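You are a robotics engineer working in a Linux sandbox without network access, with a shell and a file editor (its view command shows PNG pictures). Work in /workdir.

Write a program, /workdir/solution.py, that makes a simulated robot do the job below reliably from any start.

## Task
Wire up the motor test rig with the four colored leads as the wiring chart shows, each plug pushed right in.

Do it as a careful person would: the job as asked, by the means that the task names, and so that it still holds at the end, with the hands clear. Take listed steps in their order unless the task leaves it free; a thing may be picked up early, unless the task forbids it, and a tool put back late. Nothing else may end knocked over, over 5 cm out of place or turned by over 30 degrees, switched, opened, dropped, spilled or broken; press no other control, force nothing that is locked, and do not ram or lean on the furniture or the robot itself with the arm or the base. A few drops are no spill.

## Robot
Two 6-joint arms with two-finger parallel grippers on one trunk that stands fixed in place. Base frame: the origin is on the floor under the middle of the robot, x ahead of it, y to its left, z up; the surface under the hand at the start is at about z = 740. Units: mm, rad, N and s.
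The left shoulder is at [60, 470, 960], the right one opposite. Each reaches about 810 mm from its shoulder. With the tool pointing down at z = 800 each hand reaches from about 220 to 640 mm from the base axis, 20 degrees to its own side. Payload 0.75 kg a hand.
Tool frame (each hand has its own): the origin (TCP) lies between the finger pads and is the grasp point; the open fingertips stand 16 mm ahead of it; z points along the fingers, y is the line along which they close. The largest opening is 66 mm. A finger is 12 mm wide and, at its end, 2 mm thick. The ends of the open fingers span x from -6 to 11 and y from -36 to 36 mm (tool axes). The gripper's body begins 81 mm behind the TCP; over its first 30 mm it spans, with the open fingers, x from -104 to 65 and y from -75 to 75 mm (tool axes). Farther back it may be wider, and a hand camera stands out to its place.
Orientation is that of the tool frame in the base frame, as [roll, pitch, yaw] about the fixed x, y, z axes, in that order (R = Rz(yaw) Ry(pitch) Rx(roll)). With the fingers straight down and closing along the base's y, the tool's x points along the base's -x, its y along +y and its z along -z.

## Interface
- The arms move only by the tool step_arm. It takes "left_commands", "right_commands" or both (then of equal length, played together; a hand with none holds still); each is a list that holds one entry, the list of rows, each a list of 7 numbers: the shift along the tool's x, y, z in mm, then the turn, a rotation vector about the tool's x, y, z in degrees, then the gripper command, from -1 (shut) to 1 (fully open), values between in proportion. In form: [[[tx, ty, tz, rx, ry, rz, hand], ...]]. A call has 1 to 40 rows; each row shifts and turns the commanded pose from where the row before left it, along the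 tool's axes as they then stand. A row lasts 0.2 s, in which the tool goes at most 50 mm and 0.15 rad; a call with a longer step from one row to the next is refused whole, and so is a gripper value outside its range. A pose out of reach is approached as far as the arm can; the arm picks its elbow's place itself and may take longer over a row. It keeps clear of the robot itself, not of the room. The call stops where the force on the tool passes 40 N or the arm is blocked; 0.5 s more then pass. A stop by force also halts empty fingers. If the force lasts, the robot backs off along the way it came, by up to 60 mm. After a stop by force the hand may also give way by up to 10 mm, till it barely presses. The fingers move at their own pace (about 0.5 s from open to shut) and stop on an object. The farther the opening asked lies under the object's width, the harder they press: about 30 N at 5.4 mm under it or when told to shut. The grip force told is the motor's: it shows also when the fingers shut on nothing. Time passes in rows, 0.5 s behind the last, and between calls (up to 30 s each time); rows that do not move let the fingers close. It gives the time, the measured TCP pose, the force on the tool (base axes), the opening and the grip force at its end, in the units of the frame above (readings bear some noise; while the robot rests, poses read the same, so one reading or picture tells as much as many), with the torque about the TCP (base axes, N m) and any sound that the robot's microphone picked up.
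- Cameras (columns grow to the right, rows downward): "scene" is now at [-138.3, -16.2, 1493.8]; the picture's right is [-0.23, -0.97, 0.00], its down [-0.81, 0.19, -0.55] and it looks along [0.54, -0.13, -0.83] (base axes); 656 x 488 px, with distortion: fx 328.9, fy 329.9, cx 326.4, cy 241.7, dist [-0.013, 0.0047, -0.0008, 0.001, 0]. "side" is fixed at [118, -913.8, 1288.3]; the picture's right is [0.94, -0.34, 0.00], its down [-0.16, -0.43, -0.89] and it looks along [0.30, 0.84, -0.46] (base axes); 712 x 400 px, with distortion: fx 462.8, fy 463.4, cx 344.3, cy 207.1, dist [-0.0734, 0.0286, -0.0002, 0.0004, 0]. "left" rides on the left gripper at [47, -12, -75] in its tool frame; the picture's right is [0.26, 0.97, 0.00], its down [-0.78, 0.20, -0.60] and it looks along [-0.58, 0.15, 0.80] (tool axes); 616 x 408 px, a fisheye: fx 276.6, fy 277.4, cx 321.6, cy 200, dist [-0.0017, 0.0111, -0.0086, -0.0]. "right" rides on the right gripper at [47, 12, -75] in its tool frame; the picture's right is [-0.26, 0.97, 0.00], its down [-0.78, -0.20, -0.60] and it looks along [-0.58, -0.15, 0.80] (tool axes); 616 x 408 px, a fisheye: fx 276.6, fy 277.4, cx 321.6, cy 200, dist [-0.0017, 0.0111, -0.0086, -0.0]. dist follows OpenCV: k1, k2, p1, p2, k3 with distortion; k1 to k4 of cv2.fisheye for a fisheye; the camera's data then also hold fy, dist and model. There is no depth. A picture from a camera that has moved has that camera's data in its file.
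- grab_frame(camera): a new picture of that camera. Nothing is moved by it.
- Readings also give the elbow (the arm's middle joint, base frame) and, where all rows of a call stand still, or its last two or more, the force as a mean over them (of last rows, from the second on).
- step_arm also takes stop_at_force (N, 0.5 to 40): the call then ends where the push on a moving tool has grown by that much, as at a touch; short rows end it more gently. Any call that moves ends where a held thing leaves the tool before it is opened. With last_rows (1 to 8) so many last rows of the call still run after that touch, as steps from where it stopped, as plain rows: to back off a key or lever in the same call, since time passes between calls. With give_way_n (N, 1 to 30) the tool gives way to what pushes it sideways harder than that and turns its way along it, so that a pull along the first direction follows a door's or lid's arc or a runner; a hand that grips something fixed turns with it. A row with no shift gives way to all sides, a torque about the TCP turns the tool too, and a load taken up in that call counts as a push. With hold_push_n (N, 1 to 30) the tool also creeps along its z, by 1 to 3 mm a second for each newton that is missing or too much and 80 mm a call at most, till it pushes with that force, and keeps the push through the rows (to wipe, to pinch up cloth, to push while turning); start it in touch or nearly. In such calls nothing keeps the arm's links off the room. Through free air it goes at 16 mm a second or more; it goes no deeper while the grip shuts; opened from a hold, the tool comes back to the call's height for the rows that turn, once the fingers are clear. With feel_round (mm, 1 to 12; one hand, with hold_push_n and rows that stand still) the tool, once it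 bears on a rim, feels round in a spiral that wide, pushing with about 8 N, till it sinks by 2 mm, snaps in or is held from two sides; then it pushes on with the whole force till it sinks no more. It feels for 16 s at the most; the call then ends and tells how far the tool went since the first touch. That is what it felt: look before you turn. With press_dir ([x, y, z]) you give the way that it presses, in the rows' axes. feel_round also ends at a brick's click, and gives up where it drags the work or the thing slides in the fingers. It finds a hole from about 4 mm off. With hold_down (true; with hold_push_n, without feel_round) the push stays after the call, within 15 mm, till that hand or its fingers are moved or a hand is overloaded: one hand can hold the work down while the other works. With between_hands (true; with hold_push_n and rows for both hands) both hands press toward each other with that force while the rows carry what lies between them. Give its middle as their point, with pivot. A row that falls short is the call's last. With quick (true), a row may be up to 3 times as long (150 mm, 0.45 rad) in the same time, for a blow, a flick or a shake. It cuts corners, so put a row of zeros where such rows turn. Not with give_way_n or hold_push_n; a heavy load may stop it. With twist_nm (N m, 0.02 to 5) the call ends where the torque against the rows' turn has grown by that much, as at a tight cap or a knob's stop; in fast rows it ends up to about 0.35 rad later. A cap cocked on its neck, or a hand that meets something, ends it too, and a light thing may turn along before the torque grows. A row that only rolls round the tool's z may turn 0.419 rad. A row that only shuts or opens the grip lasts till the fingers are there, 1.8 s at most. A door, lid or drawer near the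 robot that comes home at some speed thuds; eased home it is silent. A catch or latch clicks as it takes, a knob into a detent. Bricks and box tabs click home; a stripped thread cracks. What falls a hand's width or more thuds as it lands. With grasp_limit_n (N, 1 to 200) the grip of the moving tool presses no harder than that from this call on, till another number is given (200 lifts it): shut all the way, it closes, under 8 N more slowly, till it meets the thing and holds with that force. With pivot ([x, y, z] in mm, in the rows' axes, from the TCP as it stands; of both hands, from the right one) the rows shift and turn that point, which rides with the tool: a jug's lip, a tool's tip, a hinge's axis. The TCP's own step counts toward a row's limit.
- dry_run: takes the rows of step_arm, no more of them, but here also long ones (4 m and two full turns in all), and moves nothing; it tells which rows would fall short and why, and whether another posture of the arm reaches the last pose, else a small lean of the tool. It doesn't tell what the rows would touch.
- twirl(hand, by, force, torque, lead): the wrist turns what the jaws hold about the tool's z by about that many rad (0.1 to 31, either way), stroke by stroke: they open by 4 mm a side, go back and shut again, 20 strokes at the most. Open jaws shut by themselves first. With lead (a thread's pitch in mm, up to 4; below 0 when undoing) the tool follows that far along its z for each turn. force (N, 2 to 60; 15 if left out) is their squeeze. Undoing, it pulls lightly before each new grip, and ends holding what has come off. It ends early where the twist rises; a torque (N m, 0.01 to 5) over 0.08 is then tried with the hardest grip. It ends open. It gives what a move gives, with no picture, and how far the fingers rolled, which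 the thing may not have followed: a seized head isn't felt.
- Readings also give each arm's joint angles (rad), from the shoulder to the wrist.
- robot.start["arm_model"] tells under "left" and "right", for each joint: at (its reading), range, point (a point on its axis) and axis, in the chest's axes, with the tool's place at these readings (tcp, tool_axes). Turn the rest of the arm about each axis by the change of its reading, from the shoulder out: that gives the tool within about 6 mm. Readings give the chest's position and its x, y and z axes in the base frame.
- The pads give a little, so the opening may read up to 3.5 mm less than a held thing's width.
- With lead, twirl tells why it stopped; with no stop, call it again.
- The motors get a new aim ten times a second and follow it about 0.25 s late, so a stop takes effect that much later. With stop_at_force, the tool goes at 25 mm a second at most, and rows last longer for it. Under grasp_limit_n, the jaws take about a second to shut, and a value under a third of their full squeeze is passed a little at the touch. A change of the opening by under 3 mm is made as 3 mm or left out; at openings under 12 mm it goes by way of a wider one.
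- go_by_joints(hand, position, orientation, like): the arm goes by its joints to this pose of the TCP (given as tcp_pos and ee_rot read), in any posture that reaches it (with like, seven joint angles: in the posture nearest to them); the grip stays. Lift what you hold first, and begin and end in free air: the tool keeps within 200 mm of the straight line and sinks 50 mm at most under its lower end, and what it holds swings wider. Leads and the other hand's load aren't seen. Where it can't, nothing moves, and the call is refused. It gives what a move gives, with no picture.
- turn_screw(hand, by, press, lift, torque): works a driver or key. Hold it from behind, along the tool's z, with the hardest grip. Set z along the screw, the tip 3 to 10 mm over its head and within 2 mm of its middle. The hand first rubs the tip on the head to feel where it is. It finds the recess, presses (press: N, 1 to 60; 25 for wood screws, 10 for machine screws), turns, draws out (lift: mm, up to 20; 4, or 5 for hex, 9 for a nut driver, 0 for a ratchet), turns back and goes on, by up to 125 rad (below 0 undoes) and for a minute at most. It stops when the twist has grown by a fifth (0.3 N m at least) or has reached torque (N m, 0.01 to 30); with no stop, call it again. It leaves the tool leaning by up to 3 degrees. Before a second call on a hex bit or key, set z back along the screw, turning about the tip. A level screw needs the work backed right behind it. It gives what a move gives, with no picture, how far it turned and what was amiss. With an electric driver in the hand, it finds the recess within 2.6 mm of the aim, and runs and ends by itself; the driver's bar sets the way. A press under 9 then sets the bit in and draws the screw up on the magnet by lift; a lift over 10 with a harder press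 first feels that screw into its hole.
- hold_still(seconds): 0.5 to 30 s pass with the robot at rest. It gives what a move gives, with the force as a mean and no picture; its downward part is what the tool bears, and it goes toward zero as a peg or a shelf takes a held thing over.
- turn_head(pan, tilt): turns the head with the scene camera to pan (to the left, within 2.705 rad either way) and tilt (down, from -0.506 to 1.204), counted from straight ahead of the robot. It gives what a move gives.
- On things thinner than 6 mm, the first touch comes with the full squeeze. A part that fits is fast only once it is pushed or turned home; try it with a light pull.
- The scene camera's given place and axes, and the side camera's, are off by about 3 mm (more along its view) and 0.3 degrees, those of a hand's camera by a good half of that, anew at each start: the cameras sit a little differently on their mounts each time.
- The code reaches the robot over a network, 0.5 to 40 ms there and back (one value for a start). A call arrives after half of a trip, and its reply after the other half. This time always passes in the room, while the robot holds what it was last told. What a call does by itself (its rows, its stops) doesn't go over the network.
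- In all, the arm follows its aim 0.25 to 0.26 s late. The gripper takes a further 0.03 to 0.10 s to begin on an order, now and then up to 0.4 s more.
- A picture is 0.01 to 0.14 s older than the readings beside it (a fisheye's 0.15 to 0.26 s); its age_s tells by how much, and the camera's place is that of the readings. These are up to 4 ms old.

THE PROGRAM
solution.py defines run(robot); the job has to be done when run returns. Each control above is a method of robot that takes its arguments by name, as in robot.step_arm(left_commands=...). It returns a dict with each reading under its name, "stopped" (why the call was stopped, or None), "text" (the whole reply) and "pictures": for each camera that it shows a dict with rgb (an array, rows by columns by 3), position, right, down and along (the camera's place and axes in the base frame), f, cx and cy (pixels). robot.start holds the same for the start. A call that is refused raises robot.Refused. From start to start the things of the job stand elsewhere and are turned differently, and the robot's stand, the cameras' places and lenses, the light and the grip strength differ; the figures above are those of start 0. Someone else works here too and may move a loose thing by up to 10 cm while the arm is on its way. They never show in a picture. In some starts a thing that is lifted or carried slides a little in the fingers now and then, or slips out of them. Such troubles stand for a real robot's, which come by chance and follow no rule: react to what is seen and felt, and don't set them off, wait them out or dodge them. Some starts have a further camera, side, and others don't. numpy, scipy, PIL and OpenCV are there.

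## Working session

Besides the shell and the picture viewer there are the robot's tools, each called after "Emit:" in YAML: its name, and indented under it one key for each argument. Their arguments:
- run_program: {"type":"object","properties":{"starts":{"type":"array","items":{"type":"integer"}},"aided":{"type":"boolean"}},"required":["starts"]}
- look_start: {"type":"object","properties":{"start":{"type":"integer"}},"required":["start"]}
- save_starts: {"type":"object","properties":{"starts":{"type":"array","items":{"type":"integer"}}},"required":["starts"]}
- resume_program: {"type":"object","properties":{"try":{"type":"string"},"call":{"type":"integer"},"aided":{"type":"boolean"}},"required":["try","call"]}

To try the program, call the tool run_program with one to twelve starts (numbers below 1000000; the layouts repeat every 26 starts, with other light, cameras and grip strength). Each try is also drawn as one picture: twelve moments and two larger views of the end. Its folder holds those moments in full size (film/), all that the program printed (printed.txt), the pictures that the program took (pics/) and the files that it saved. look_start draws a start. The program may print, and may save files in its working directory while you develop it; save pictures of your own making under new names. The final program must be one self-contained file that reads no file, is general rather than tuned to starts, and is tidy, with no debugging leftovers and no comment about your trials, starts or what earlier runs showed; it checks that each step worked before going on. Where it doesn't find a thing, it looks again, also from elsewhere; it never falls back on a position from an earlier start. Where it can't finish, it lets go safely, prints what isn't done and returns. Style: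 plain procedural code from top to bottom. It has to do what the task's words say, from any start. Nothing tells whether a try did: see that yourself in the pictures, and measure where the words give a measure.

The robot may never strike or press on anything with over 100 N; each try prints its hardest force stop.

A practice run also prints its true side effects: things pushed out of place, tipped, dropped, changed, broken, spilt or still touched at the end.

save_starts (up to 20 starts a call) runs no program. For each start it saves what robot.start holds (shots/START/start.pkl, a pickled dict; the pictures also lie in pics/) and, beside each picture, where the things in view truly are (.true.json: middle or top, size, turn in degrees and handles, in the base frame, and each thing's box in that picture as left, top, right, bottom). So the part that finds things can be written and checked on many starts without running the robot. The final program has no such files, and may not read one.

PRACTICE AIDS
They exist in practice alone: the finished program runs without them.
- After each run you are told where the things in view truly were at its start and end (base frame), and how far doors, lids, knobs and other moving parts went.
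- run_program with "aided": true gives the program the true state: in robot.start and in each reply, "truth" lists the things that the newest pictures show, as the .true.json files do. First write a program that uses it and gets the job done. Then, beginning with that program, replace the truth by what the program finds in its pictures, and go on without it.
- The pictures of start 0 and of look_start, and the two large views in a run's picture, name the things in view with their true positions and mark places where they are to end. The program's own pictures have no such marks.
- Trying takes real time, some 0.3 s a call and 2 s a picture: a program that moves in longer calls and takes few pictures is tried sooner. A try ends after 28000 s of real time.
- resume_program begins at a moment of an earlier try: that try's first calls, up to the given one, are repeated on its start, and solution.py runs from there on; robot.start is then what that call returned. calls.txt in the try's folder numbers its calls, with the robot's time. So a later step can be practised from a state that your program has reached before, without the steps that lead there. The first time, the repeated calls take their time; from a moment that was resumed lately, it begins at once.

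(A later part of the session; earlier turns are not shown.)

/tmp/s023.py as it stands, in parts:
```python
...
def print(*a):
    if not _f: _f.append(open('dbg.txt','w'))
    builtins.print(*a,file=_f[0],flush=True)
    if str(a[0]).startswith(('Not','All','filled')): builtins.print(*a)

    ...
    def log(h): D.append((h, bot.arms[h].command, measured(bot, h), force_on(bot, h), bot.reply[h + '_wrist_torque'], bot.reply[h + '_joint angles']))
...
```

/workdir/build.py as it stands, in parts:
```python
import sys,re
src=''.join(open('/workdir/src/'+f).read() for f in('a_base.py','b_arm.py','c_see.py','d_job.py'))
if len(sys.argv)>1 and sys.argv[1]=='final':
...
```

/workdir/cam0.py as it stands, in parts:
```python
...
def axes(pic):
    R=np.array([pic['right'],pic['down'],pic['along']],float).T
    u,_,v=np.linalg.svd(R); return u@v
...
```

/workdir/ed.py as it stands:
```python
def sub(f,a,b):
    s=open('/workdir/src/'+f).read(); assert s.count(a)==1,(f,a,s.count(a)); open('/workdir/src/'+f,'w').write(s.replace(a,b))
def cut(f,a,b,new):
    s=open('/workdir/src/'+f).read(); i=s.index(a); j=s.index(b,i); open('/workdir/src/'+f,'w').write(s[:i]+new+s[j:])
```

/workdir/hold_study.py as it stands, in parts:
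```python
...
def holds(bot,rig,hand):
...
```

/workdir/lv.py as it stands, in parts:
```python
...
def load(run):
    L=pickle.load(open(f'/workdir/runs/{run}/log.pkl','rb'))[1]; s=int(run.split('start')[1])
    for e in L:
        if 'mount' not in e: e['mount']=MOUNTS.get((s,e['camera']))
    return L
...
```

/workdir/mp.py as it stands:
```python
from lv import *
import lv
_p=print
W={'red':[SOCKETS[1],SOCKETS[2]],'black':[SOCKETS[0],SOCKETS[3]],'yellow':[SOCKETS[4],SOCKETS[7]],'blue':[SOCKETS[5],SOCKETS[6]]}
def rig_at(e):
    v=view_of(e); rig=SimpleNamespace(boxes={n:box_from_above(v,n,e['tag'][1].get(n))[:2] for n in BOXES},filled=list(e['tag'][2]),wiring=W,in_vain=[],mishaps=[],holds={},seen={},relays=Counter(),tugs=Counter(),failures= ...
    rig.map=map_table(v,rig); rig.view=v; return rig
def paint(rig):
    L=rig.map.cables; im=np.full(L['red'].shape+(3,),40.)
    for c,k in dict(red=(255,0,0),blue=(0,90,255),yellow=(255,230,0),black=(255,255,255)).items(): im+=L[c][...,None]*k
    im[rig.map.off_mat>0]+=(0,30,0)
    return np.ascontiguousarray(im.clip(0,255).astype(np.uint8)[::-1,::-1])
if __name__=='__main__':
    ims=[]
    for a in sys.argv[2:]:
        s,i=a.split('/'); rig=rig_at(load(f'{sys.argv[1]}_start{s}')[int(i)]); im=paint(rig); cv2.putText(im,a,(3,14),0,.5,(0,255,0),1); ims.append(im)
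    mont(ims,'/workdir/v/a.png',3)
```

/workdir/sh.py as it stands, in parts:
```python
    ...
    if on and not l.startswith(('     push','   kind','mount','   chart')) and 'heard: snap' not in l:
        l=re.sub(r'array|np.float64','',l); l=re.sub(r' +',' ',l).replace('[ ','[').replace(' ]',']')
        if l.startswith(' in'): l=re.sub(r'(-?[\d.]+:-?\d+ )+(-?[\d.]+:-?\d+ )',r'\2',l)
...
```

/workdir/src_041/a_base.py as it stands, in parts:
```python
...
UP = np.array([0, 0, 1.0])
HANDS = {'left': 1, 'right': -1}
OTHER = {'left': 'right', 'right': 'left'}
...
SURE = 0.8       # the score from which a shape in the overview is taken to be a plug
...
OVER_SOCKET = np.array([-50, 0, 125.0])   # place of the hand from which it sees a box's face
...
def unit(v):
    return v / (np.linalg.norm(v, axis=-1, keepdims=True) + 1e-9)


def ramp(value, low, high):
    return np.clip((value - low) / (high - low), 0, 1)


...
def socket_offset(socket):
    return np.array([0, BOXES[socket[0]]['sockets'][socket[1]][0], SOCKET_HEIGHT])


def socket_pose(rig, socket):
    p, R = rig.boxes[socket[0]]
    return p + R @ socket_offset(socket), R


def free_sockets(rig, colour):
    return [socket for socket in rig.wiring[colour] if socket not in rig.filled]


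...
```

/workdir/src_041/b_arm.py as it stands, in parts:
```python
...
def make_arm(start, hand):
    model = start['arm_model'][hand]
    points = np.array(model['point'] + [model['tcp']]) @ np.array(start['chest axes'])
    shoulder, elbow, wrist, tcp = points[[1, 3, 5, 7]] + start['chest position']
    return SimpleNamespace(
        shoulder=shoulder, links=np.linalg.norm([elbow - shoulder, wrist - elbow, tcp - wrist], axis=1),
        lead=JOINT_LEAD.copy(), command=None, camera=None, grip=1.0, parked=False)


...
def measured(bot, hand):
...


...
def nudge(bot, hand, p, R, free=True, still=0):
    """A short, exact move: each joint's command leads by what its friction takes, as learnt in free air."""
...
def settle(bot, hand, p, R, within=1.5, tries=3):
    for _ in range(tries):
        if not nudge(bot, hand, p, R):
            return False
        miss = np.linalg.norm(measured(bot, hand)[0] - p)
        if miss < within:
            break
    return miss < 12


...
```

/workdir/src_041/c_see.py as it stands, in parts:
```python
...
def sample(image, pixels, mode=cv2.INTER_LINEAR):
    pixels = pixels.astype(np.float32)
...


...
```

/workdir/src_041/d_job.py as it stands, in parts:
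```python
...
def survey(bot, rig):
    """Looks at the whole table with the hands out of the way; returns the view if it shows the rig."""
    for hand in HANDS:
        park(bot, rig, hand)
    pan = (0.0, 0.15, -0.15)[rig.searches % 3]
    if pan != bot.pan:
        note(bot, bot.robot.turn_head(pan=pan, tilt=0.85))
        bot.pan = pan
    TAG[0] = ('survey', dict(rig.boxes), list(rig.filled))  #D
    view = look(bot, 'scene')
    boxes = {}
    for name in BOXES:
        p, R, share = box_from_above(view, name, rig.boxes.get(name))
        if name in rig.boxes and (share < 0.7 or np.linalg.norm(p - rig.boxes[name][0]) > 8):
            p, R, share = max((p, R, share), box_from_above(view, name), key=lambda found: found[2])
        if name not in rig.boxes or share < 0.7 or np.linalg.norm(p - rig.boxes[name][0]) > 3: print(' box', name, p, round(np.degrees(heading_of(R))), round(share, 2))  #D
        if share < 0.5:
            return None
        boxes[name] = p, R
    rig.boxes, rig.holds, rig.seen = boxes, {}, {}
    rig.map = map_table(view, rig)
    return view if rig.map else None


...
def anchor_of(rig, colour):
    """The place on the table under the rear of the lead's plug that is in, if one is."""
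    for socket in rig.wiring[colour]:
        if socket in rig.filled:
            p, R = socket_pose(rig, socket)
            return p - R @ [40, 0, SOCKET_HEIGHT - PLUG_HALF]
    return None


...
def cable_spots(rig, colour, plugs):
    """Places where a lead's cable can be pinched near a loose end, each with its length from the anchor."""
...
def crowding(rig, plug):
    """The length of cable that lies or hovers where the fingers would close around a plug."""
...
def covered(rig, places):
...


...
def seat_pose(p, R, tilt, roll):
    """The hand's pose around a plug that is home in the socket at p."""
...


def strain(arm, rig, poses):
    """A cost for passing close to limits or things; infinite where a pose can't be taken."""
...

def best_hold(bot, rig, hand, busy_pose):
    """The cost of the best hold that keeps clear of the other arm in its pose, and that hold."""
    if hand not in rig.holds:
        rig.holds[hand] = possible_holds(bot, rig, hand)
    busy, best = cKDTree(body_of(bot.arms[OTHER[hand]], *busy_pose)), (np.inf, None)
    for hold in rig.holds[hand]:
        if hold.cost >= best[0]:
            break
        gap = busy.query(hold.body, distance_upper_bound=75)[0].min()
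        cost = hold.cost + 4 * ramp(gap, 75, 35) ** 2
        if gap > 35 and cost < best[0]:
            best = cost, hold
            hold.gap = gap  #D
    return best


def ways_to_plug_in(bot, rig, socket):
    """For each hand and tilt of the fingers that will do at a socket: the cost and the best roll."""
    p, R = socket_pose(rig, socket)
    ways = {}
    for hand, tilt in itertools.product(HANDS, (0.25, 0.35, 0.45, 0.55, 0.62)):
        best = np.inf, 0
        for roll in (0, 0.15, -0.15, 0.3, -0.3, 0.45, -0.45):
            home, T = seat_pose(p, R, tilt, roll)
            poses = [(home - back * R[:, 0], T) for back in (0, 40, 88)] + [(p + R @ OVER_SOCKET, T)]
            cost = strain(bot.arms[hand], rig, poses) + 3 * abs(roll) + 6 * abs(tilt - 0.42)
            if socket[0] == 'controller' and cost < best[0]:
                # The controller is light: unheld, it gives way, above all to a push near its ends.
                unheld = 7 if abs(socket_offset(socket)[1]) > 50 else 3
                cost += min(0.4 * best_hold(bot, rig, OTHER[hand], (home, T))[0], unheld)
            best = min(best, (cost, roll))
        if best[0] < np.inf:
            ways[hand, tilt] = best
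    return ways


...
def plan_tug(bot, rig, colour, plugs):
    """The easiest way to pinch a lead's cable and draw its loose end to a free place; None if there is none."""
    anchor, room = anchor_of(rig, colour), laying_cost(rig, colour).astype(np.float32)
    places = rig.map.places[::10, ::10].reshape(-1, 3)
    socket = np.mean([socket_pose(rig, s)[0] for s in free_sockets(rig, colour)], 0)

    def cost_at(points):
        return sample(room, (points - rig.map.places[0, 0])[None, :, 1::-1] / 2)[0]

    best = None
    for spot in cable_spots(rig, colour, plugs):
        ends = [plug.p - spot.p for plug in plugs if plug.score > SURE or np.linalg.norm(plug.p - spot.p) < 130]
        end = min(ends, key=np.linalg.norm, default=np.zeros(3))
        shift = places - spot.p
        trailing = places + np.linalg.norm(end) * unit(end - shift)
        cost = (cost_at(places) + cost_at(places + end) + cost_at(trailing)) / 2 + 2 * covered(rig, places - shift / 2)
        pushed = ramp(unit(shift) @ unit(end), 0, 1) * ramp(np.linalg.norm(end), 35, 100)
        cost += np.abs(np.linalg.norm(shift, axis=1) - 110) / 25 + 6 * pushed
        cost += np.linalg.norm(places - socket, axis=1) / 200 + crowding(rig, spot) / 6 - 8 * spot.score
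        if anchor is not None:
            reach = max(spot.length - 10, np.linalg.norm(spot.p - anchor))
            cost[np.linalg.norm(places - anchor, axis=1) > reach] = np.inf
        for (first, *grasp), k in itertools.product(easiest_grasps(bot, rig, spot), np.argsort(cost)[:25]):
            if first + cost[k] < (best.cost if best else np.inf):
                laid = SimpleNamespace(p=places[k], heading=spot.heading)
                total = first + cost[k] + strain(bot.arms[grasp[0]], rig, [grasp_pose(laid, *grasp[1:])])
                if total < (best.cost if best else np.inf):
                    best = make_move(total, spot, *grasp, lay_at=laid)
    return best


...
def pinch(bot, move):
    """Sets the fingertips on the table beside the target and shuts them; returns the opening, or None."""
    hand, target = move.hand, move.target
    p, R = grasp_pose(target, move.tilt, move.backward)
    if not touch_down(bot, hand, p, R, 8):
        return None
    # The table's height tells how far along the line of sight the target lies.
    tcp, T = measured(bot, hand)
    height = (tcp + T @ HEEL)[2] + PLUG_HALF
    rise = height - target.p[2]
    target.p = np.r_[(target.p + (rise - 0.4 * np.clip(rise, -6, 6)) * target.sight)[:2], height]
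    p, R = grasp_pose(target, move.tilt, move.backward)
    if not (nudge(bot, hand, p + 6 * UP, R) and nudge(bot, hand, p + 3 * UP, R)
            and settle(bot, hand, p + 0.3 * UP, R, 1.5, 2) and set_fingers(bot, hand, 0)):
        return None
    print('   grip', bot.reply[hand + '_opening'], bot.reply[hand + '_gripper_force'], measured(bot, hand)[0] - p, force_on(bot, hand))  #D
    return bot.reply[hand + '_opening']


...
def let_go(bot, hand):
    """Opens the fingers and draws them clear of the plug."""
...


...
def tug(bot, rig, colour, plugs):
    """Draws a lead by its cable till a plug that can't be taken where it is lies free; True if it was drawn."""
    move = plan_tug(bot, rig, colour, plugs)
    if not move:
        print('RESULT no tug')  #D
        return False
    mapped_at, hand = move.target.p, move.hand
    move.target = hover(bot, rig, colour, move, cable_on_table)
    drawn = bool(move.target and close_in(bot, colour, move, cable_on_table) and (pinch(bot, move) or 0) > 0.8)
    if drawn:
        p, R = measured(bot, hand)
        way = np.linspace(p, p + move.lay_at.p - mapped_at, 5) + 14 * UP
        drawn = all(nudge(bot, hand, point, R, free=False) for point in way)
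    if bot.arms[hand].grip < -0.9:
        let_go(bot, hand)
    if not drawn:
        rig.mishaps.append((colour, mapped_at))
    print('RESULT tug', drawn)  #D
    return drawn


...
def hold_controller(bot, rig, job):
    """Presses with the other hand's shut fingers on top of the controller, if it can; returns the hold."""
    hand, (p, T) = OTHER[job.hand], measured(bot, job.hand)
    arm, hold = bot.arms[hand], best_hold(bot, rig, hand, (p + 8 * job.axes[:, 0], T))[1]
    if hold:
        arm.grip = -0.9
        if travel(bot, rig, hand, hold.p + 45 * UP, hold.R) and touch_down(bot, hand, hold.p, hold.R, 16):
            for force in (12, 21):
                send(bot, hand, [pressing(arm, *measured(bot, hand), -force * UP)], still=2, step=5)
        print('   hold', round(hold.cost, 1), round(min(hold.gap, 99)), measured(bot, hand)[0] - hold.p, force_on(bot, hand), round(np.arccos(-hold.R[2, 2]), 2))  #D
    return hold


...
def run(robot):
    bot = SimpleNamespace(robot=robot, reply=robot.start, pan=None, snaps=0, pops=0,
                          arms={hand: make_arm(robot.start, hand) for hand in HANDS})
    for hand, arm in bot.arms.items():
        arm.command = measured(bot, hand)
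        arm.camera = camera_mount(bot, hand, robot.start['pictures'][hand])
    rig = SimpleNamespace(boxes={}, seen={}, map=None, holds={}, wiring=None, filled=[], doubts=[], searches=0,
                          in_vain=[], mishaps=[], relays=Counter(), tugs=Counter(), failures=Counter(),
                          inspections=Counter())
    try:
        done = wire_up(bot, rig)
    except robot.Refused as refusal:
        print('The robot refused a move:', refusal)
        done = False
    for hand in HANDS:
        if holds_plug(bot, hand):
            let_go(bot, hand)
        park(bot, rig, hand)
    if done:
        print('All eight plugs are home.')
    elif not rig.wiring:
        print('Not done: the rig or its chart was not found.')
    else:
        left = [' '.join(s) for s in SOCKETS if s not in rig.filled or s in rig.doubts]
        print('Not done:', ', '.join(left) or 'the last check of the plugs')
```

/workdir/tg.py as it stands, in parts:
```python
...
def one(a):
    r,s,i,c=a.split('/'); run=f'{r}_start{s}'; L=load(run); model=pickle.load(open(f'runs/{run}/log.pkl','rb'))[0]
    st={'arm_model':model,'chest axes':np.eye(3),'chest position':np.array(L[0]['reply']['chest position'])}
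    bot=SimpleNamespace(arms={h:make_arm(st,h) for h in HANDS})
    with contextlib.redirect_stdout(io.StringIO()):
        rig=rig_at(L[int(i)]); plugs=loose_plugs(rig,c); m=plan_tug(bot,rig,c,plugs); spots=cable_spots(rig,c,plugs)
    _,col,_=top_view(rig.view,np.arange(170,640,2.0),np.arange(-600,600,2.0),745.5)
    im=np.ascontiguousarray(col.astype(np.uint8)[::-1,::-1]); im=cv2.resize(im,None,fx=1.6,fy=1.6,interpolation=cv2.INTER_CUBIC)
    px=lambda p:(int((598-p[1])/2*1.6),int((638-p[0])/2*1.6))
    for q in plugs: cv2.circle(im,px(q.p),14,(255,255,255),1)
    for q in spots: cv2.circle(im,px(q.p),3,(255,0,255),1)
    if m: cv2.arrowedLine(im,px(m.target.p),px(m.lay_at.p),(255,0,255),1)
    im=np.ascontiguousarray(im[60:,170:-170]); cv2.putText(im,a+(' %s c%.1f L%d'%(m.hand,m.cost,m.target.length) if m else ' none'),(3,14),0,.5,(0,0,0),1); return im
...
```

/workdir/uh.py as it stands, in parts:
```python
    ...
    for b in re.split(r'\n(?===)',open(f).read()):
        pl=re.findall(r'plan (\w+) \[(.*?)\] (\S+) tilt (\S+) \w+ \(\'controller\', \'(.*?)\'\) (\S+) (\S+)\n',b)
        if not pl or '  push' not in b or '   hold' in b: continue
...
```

```bash
cd /workdir && cat > hw.py <<'E'
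from mp import *
import io, contextlib, multiprocessing as mpr
def one(a):
    r,s,t,lab=a; run=f'{r}_start{s}'; L=load(run); model=pickle.load(open(f'runs/{run}/log.pkl','rb'))[0]
    st={'arm_model':model,'chest axes':np.eye(3),'chest position':np.array(L[0]['reply']['chest position'])}
    bot=SimpleNamespace(arms={h:make_arm(st,h) for h in HANDS})
    e=min((e for e in L if e['tag'][0]=='survey'),key=lambda e:abs(e['reply']['t']-t))
    with contextlib.redirect_stdout(io.StringIO()):
        rig=rig_at(e); k=('controller',lab); p,R=socket_pose(rig,k); o=[]
        for hand in HANDS:
            free=held=(np.inf,)
            for tilt,roll in itertools.product((0.25,0.35,0.45,0.55,0.62),(0,0.15,-0.15,0.3,-0.3,0.45,-0.45)):
                home,T=seat_pose(p,R,tilt,roll); poses=[(home-back*R[:,0],T) for back in(0,40,88)]+[(p+R@OVER_SOCKET,T)]
                c=strain(bot.arms[hand],rig,poses)+3*abs(roll)+6*abs(tilt-.42)
                if c<np.inf:
                    h=best_hold(bot,rig,OTHER[hand],(home,T))[0]; free=min(free,(round(c,1),tilt,roll)); held=min(held,(round(c+.4*h,1),tilt,roll,round(h,1)))
            o.append(f'{hand[0]} free {free[0]} held {held if held[0]<99 else None} nholds {len(rig.holds.get(OTHER[hand],[]))}')
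    return f'{a} ctl {rig.boxes["controller"][0][:2]} '+' | '.join(o).replace('np.float64','')
C=[('040',26,625,'OUT A'),('040',26,838,'IN-'),('040',27,613,'OUT A'),('040',32,659,'OUT A'),('040',33,515,'OUT A'),('040',38,696,'OUT A'),('040',38,1166,'IN-'),('040',41,738,'OUT A'),('040',45,636,'IN-'),('040',45,915,'OUT A'),('040',47,535,'OUT A'),('040',49,635,'IN-'),('041',27,602,'IN-'),('041',30,552,'OUT A'),('041',30,957,'IN-'),('041',44,786,'IN-'),('041',50,531,'IN-'),('041',51,549,'IN-')]
if __name__=='__main__':
  with mpr.Pool(2) as P:
    for r in P.imap(one,C): print(r,flush=True)
E
python hw.py
```

```text
('040', 26, 625, 'OUT A') ctl [ 519.6 -100.4] l free inf held None nholds 0 | r free 0.5 held ((6.5), 0.55, 0.15, (8.4)) nholds 45
('040', 26, 838, 'IN-') ctl [ 521.9 -103.8] l free 11.0 held ((11.5), 0.62, -0.45, (1.1)) nholds 631 | r free 0.5 held None nholds 43
('040', 27, 613, 'OUT A') ctl [465.9 -96.3] l free 4.9 held ((5.6), 0.55, -0.45, (1.6)) nholds 785 | r free 0.5 held ((3.5), 0.45, 0, (7.5)) nholds 96
('040', 32, 659, 'OUT A') ctl [534.3 -52.2] l free 3.8 held ((5.1), 0.62, -0.45, (3.0)) nholds 462 | r free 0.5 held ((5.8), 0.45, 0.15, (8.6)) nholds 101
('040', 33, 515, 'OUT A') ctl [543.3 -43.8] l free 3.8 held ((5.4), 0.62, -0.45, (3.8)) nholds 436 | r free 0.6 held ((7.7), 0.35, 0.3, (7.7)) nholds 75
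('040', 38, 696, 'OUT A') ctl [543.3 -95.2] l free inf held None nholds 0 | r free 0.5 held ((12.9), 0.25, 0.45, (6.7)) nholds 14
('040', 38, 1166, 'IN-') ctl [544.6 -97.2] l free 11.6 held ((12.2), 0.62, -0.45, (1.7)) nholds 548 | r free 0.6 held None nholds 14
('040', 41, 738, 'OUT A') ctl [524.6  -6.2] l free 1.8 held ((5.0), 0.45, -0.3, (8.0)) nholds 283 | r free 1.3 held ((4.1), 0.55, 0, (5.9)) nholds 221
('040', 45, 636, 'IN-') ctl [539.8 104.9] l free 0.5 held ((5.9), 0.45, -0.15, (8.7)) nholds 35 | r free inf held None nholds 0
('040', 45, 915, 'OUT A') ctl [542.2 109.2] l free 0.5 held None nholds 34 | r free inf held None nholds 0
('040', 47, 535, 'OUT A') ctl [557.7 -52.9] l free inf held None nholds 0 | r free 0.6 held ((5.7), 0.45, 0.15, (8.3)) nholds 58
('040', 49, 635, 'IN-') ctl [520.1  54.7] l free 0.5 held ((5.0), 0.45, -0.15, (6.6)) nholds 127 | r free 4.4 held ((5.8), 0.62, 0.45, (3.2)) nholds 550
('041', 27, 602, 'IN-') ctl [463.5 -91.3] l free 3.8 held ((4.5), 0.45, -0.15, (1.8)) nholds 797 | r free 0.5 held ((5.5), 0.62, 0.3, (7.8)) nholds 99
('041', 30, 552, 'OUT A') ctl [499.3 -89.1] l free inf held None nholds 0 | r free 0.5 held ((4.4), 0.55, 0, (7.8)) nholds 79
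('041', 30, 957, 'IN-') ctl [ 509.4 -103.3] l free 11.2 held ((11.8), 0.62, -0.45, (1.6)) nholds 485 | r free 0.5 held None nholds 60
('041', 44, 786, 'IN-') ctl [499.3  41.5] l free 0.5 held ((10.5), 0.62, -0.3, (7.7)) nholds 101 | r free 2.3 held ((3.3), 0.45, 0.3, (2.4)) nholds 719
('041', 50, 531, 'IN-') ctl [532.   51.8] l free 0.5 held None nholds 58 | r free 4.6 held ((6.2), 0.62, 0.45, (3.8)) nholds 432
('041', 51, 549, 'IN-') ctl [488.7  -6.9] l free 0.6 held ((3.8), 0.55, 0, (6.3)) nholds 308 | r free 1.1 held ((3.1), 0.45, 0.3, (4.2)) nholds 475
```

```bash
cd /workdir && python - <<'E'
import pickle,numpy as np
np.set_printoptions(precision=1,suppress=True,linewidth=200)
N=pickle.load(open('/workdir/runs/041_start50/nudges.pkl','rb'))
k=0
for i,n in enumerate(N):
    if not n[1] and np.abs(n[2]).max()>0.06 and N[i-1][1] and N[i-2][1] and N[i-3][1] and (not N[i-4][1] or not N[i-5][1]) and np.abs(N[i-1][2]).max()<.04:
        print(i,n[0],[str(m[4]) for m in N[i-5:i]])
        if n[0]=='right' and N[i-1][4][2]>4:
            for m in N[i-9:i]: print('     ',m[1],'way',m[2]*1e3,'short',m[3]*1e3,'miss',m[4],'lead',m[5][:,1:3].T.ravel()*1e3)
E
```

```text
14 left ['[-0.3 -0.   2. ]', '[-0.3 -1.8 -0.9]', '[-0.2  1.   1.4]', '[ 0.1 -1.9  1. ]', '[-1.   0.3 -0.6]']
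41 left ['[-0.2 -0.2 -0.5]', '[ 0.8 -1.2  1.8]', '[ 0.  -0.2  0.6]', '[ 0.   1.  -0.5]', '[ 0.1 -0.5 -0.4]']
84 right ['[0.5 1.5 6.1]', '[0.6 1.  1.3]', '[-0.7 -2.3  0.1]', '[-0.9 -1.2 -1.3]', '[-0.9 -0.5 -1.1]']
110 right ['[0.5 0.6 1.5]', '[1.3 1.3 3.8]', '[-0.5 -0.3 -0.1]', '[ 0.4  0.1 -2.4]', '[1.2 0.8 0.4]']
145 right ['[-0.   0.9  3.1]', '[0.7 0.9 0. ]', '[-0.2 -0.1  1.5]', '[-1.7 -2.2 -1. ]', '[-0.4 -0.1 -0.1]']
170 left ['[ 0.4 -0.5  3.1]', '[ 1.4 -2.5  3.1]', '[-1.2  0.2  3. ]', '[-1.5  1.9 -0.8]', '[ 0.1 -1.3 -0.1]']
197 left ['[-0.7 -0.1 -0.2]', '[ 0.2 -0.4  2.3]', '[-1.3  1.1 -2.5]', '[0.3 0.8 1.4]', '[0.4 0.6 0.7]']
228 left ['[-0.5 -0.5  3.5]', '[-1.1  2.1 -3.9]', '[-0.4  0.2  0.3]', '[ 0.2 -1.5  2.1]', '[0.2 0.6 0.6]']
252 right ['[0.5 0.7 2.9]', '[-0.3  1.2  1.5]', '[-0.1 -1.5 -2.2]', '[ 1.3 -0.2 -1. ]', '[0.9 1.5 5.5]']
      False way [-0.2  3.  -0.8 -2.2 -4.2  3.1] short [ 0.3 -0.9  2.3 -2.5 -0.8  2.5] miss [-0.1  0.4 -0. ] lead [-3.  -2.2  4.3  5.6]
      False way [ 0.3  4.2  2.  -3.1 -5.1  4.4] short [ 0.1 -0.7 -3.6  1.9  5.4  0.6] miss [ 0.1 -0.4 -1.2] lead [-3.  -2.2  4.3  5.6]
      False way [ 0.1  4.4 -4.   1.3  1.1  2.5] short [-0.   0.8 -1.   0.7 -2.2 -2.2] miss [-0.1 -0.6  0.4] lead [-3.  -2.2  4.3  5.6]
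      False way [-0.   5.9 -1.4  0.1 -6.4 -0.2] short [ 0.  -0.4  3.1  0.3 -4.8 -0.9] miss [0.2 0.  0.8] lead [-3.  -2.2  4.3  5.6]
      False way [ 0.   4.8  2.6 -0.3 -9.   1. ] short [ 0.1  5.1  1.3  0.2 -3.2  0.6] miss [0.5 0.7 2.9] lead [-3.  -2.2  4.3  5.6]
      True way [ -3.1 -18.9  11.1   1.2   8.8  -7.9] short [-1.6  1.6  3.  -0.5 -2.6  1.3] miss [-0.3  1.2  1.5] lead [-1.8 -1.3  5.8  7.8]
      True way [-1.6  7.7  2.6 -1.3 -7.8  3.7] short [-0.5 -3.7 -3.4  4.6  1.3 -6.4] miss [-0.1 -1.5 -2.2] lead [-3.6 -4.1  4.1  5.3]
      True way [-0.5  1.8 -3.8  3.9 -3.4 -4.3] short [ 3.3 -1.6  0.3 -1.   4.4  4.6] miss [ 1.3 -0.2 -1. ] lead [-4.4 -5.3  4.3  5.4]
      True way [ 3.3 -1.6  0.3 -1.   4.4  4.6] short [ 0.3 12.3 -1.5  0.2 -0.5 -1.2] miss [0.9 1.5 5.5] lead [4.8 0.9 4.3 5.4]
301 right ['[-0.3  0.2  1.4]', '[0.3 1.  4. ]', '[1.7 0.1 0.8]', '[-2.  -0.3 -3. ]', '[-0.9 -0.2 -1.1]']
316 right ['[-1.2 -0.8  0.7]', '[-0.2  0.1  3.1]', '[ 0.5 -0.4  0.6]', '[-0.5 -0.7 -0. ]', '[ 0.3  0.6 -0.4]']
370 right ['[-0.1  1.2  4. ]', '[0.4 0.3 0.1]', '[-0.9 -0.2  0.6]', '[-1.1 -0.5 -0.9]', '[2.  3.2 2.4]']
424 right ['[-0.   0.1 -1. ]', '[0.4 1.2 1.9]', '[0.9 2.6 1.7]', '[-0.2 -0.6 -3.5]', '[ 0.4 -0.5  0.5]']
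```

```bash
cd /workdir && python - <<'E'
from ed import *
f='d_job.py'
sub('b_arm.py','''        miss = np.linalg.norm(measured(bot, hand)[0] - p)
        if miss < within:
            break
    return miss < 12
''','''        miss = measured(bot, hand)[0] - p
        if np.linalg.norm(miss / within) < 1:
            break
    return np.linalg.norm(miss) < 12
''')
sub(f,"settle(bot, hand, p + 0.3 * UP, R, 1.5, 2)","settle(bot, hand, p + 0.3 * UP, R, (3, 3, 1.6), 4)")
sub(f,'''def best_hold(bot, rig, hand, busy_pose):''','''def best_hold(bot, rig, hand, busy_pose, least_gap):''')
sub(f,"if gap > 35 and cost < best[0]:","if gap > least_gap and cost < best[0]:")
sub(f,'''                unheld = 7 if abs(socket_offset(socket)[1]) > 50 else 3
                cost += min(0.4 * best_hold(bot, rig, OTHER[hand], (home, T))[0], unheld)
''','''                unheld = (7 if abs(socket_offset(socket)[1]) > 50 else 3) + drift / 4
                cost += min(0.4 * best_hold(bot, rig, OTHER[hand], (home, T), 36)[0], unheld)
''')
sub(f,'''    p, R = socket_pose(rig, socket)
    ways = {}
''','''    p, R = socket_pose(rig, socket)
    ways, drift = {}, np.linalg.norm(rig.boxes['controller'][0] - rig.at_first['controller'][0])
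''')
sub(f,"best_hold(bot, rig, hand, (p + 8 * job.axes[:, 0], T))[1]","best_hold(bot, rig, hand, (p + 8 * job.axes[:, 0], T), 29)[1]")
sub(f,'''    rig.boxes, rig.holds, rig.seen = boxes, {}, {}
''','''    rig.boxes, rig.at_first, rig.holds, rig.seen = boxes, rig.at_first or dict(boxes), {}, {}
''')
sub(f,'''    rig = SimpleNamespace(boxes={}, seen={}, map=None, holds={}, wiring=None, filled=[], doubts=[], searches=0,
                          in_vain=[], mishaps=[], relays=Counter(), tugs=Counter(), failures=Counter(),
                          inspections=Counter())
''','''    rig = SimpleNamespace(boxes={}, at_first={}, seen={}, map=None, holds={}, wiring=None, filled=[], doubts=[],
                          searches=0, in_vain=[], mishaps=[], relays=Counter(), tugs=Counter(),
                          failures=Counter(), inspections=Counter())
''')
cut(f,"    def cost_at(points):","        for (first, *grasp), k in",'''    def at(image, points):
        return sample(image, (np.atleast_3d(points.T).T - rig.map.places[0, 0])[..., 1::-1] / 2).max(0)

    best = None
    for spot in cable_spots(rig, colour, plugs):
        ends = [plug.p - spot.p for plug in plugs if plug.score > SURE or np.linalg.norm(plug.p - spot.p) < 130]
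        end = min(ends, key=np.linalg.norm, default=np.zeros(3))
        shift = places - spot.p
        trailing = places + np.linalg.norm(end) * unit(end - shift)
        pushed = ramp(unit(shift) @ unit(end), 0, 1) * ramp(np.linalg.norm(end), 35, 100)
        way = spot.p + np.linspace(0.1, 1, 14)[:, None, None] * shift
        cost = sum(at(room, points[None]) for points in (places, places + end, trailing)) / 2
        cost += 2 * covered(rig, places - shift / 2) + 12 * at(tied, way) + 6 * pushed
        cost += np.abs(np.linalg.norm(shift, axis=1) - 110) / 25 + np.linalg.norm(places - socket, axis=1) / 200
        cost += crowding(rig, spot) / 6 - 8 * spot.score
        if anchor is not None:
            reach = max(spot.length - 10, np.linalg.norm(spot.p - anchor))
            cost[np.linalg.norm(places - anchor, axis=1) > reach] = np.inf
'''.replace("(np.atleast_3d(points.T).T - rig.map.places[0, 0])","(points - rig.map.places[0, 0])"))
sub(f,'''    socket = np.mean([socket_pose(rig, s)[0] for s in free_sockets(rig, colour)], 0)
''','''    socket = np.mean([socket_pose(rig, s)[0] for s in free_sockets(rig, colour)], 0)
    # The fingers must not catch a lead that is plugged in.
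    tied = sum(cable * (other != colour and anchor_of(rig, other) is not None) for other, cable in rig.map.cables.items())
    tied = cv2.dilate(ramp(cv2.blur(tied, (3, 3)), 0.25, 0.5), np.ones((7, 7)))
''')
cut(f,"        way = np.linspace(p, p + move.lay_at.p","    if bot.arms[hand].grip < -0.9:\n        let_go(bot, hand)\n    if not drawn",'''        way = np.linspace(p, p + move.lay_at.p - mapped_at, 8) + 14 * UP
        drawn = all(nudge(bot, hand, point, R, free=False) and np.linalg.norm(measured(bot, hand)[0] - point) < 11
                    for point in way)
''')
E
sed -i 's/holds={},seen={}/holds={},at_first={"controller":(np.zeros(3),)},seen={}/; s/    rig.map=map_table(v,rig); rig.view=v/    rig.at_first=dict(rig.boxes); rig.map=map_table(v,rig); rig.view=v/' mp.py
python build.py && python tg.py 041/50/99/yellow 041/50/103/yellow 041/50/109/yellow 040/30/99/black 040/32/33/red 040/33/71/black 040/38/17/red 040/45/48/red 040/47/83/black; python - <<'E'
import pickle,numpy as np,glob
# lag of unloaded long nudges with free=False
v=[np.linalg.norm(n[4]) for f in glob.glob('/workdir/runs/041_*/nudges.pkl') for n in pickle.load(open(f,'rb')) if not n[1] and np.abs(n[2]).max()>0.035]
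print(len(v),np.percentile(v,[50,90,97,99,100]))
E
```

```text
383 [ 1.95829932  3.65677122  5.05390698 11.13799794 90.5671574 ]
```

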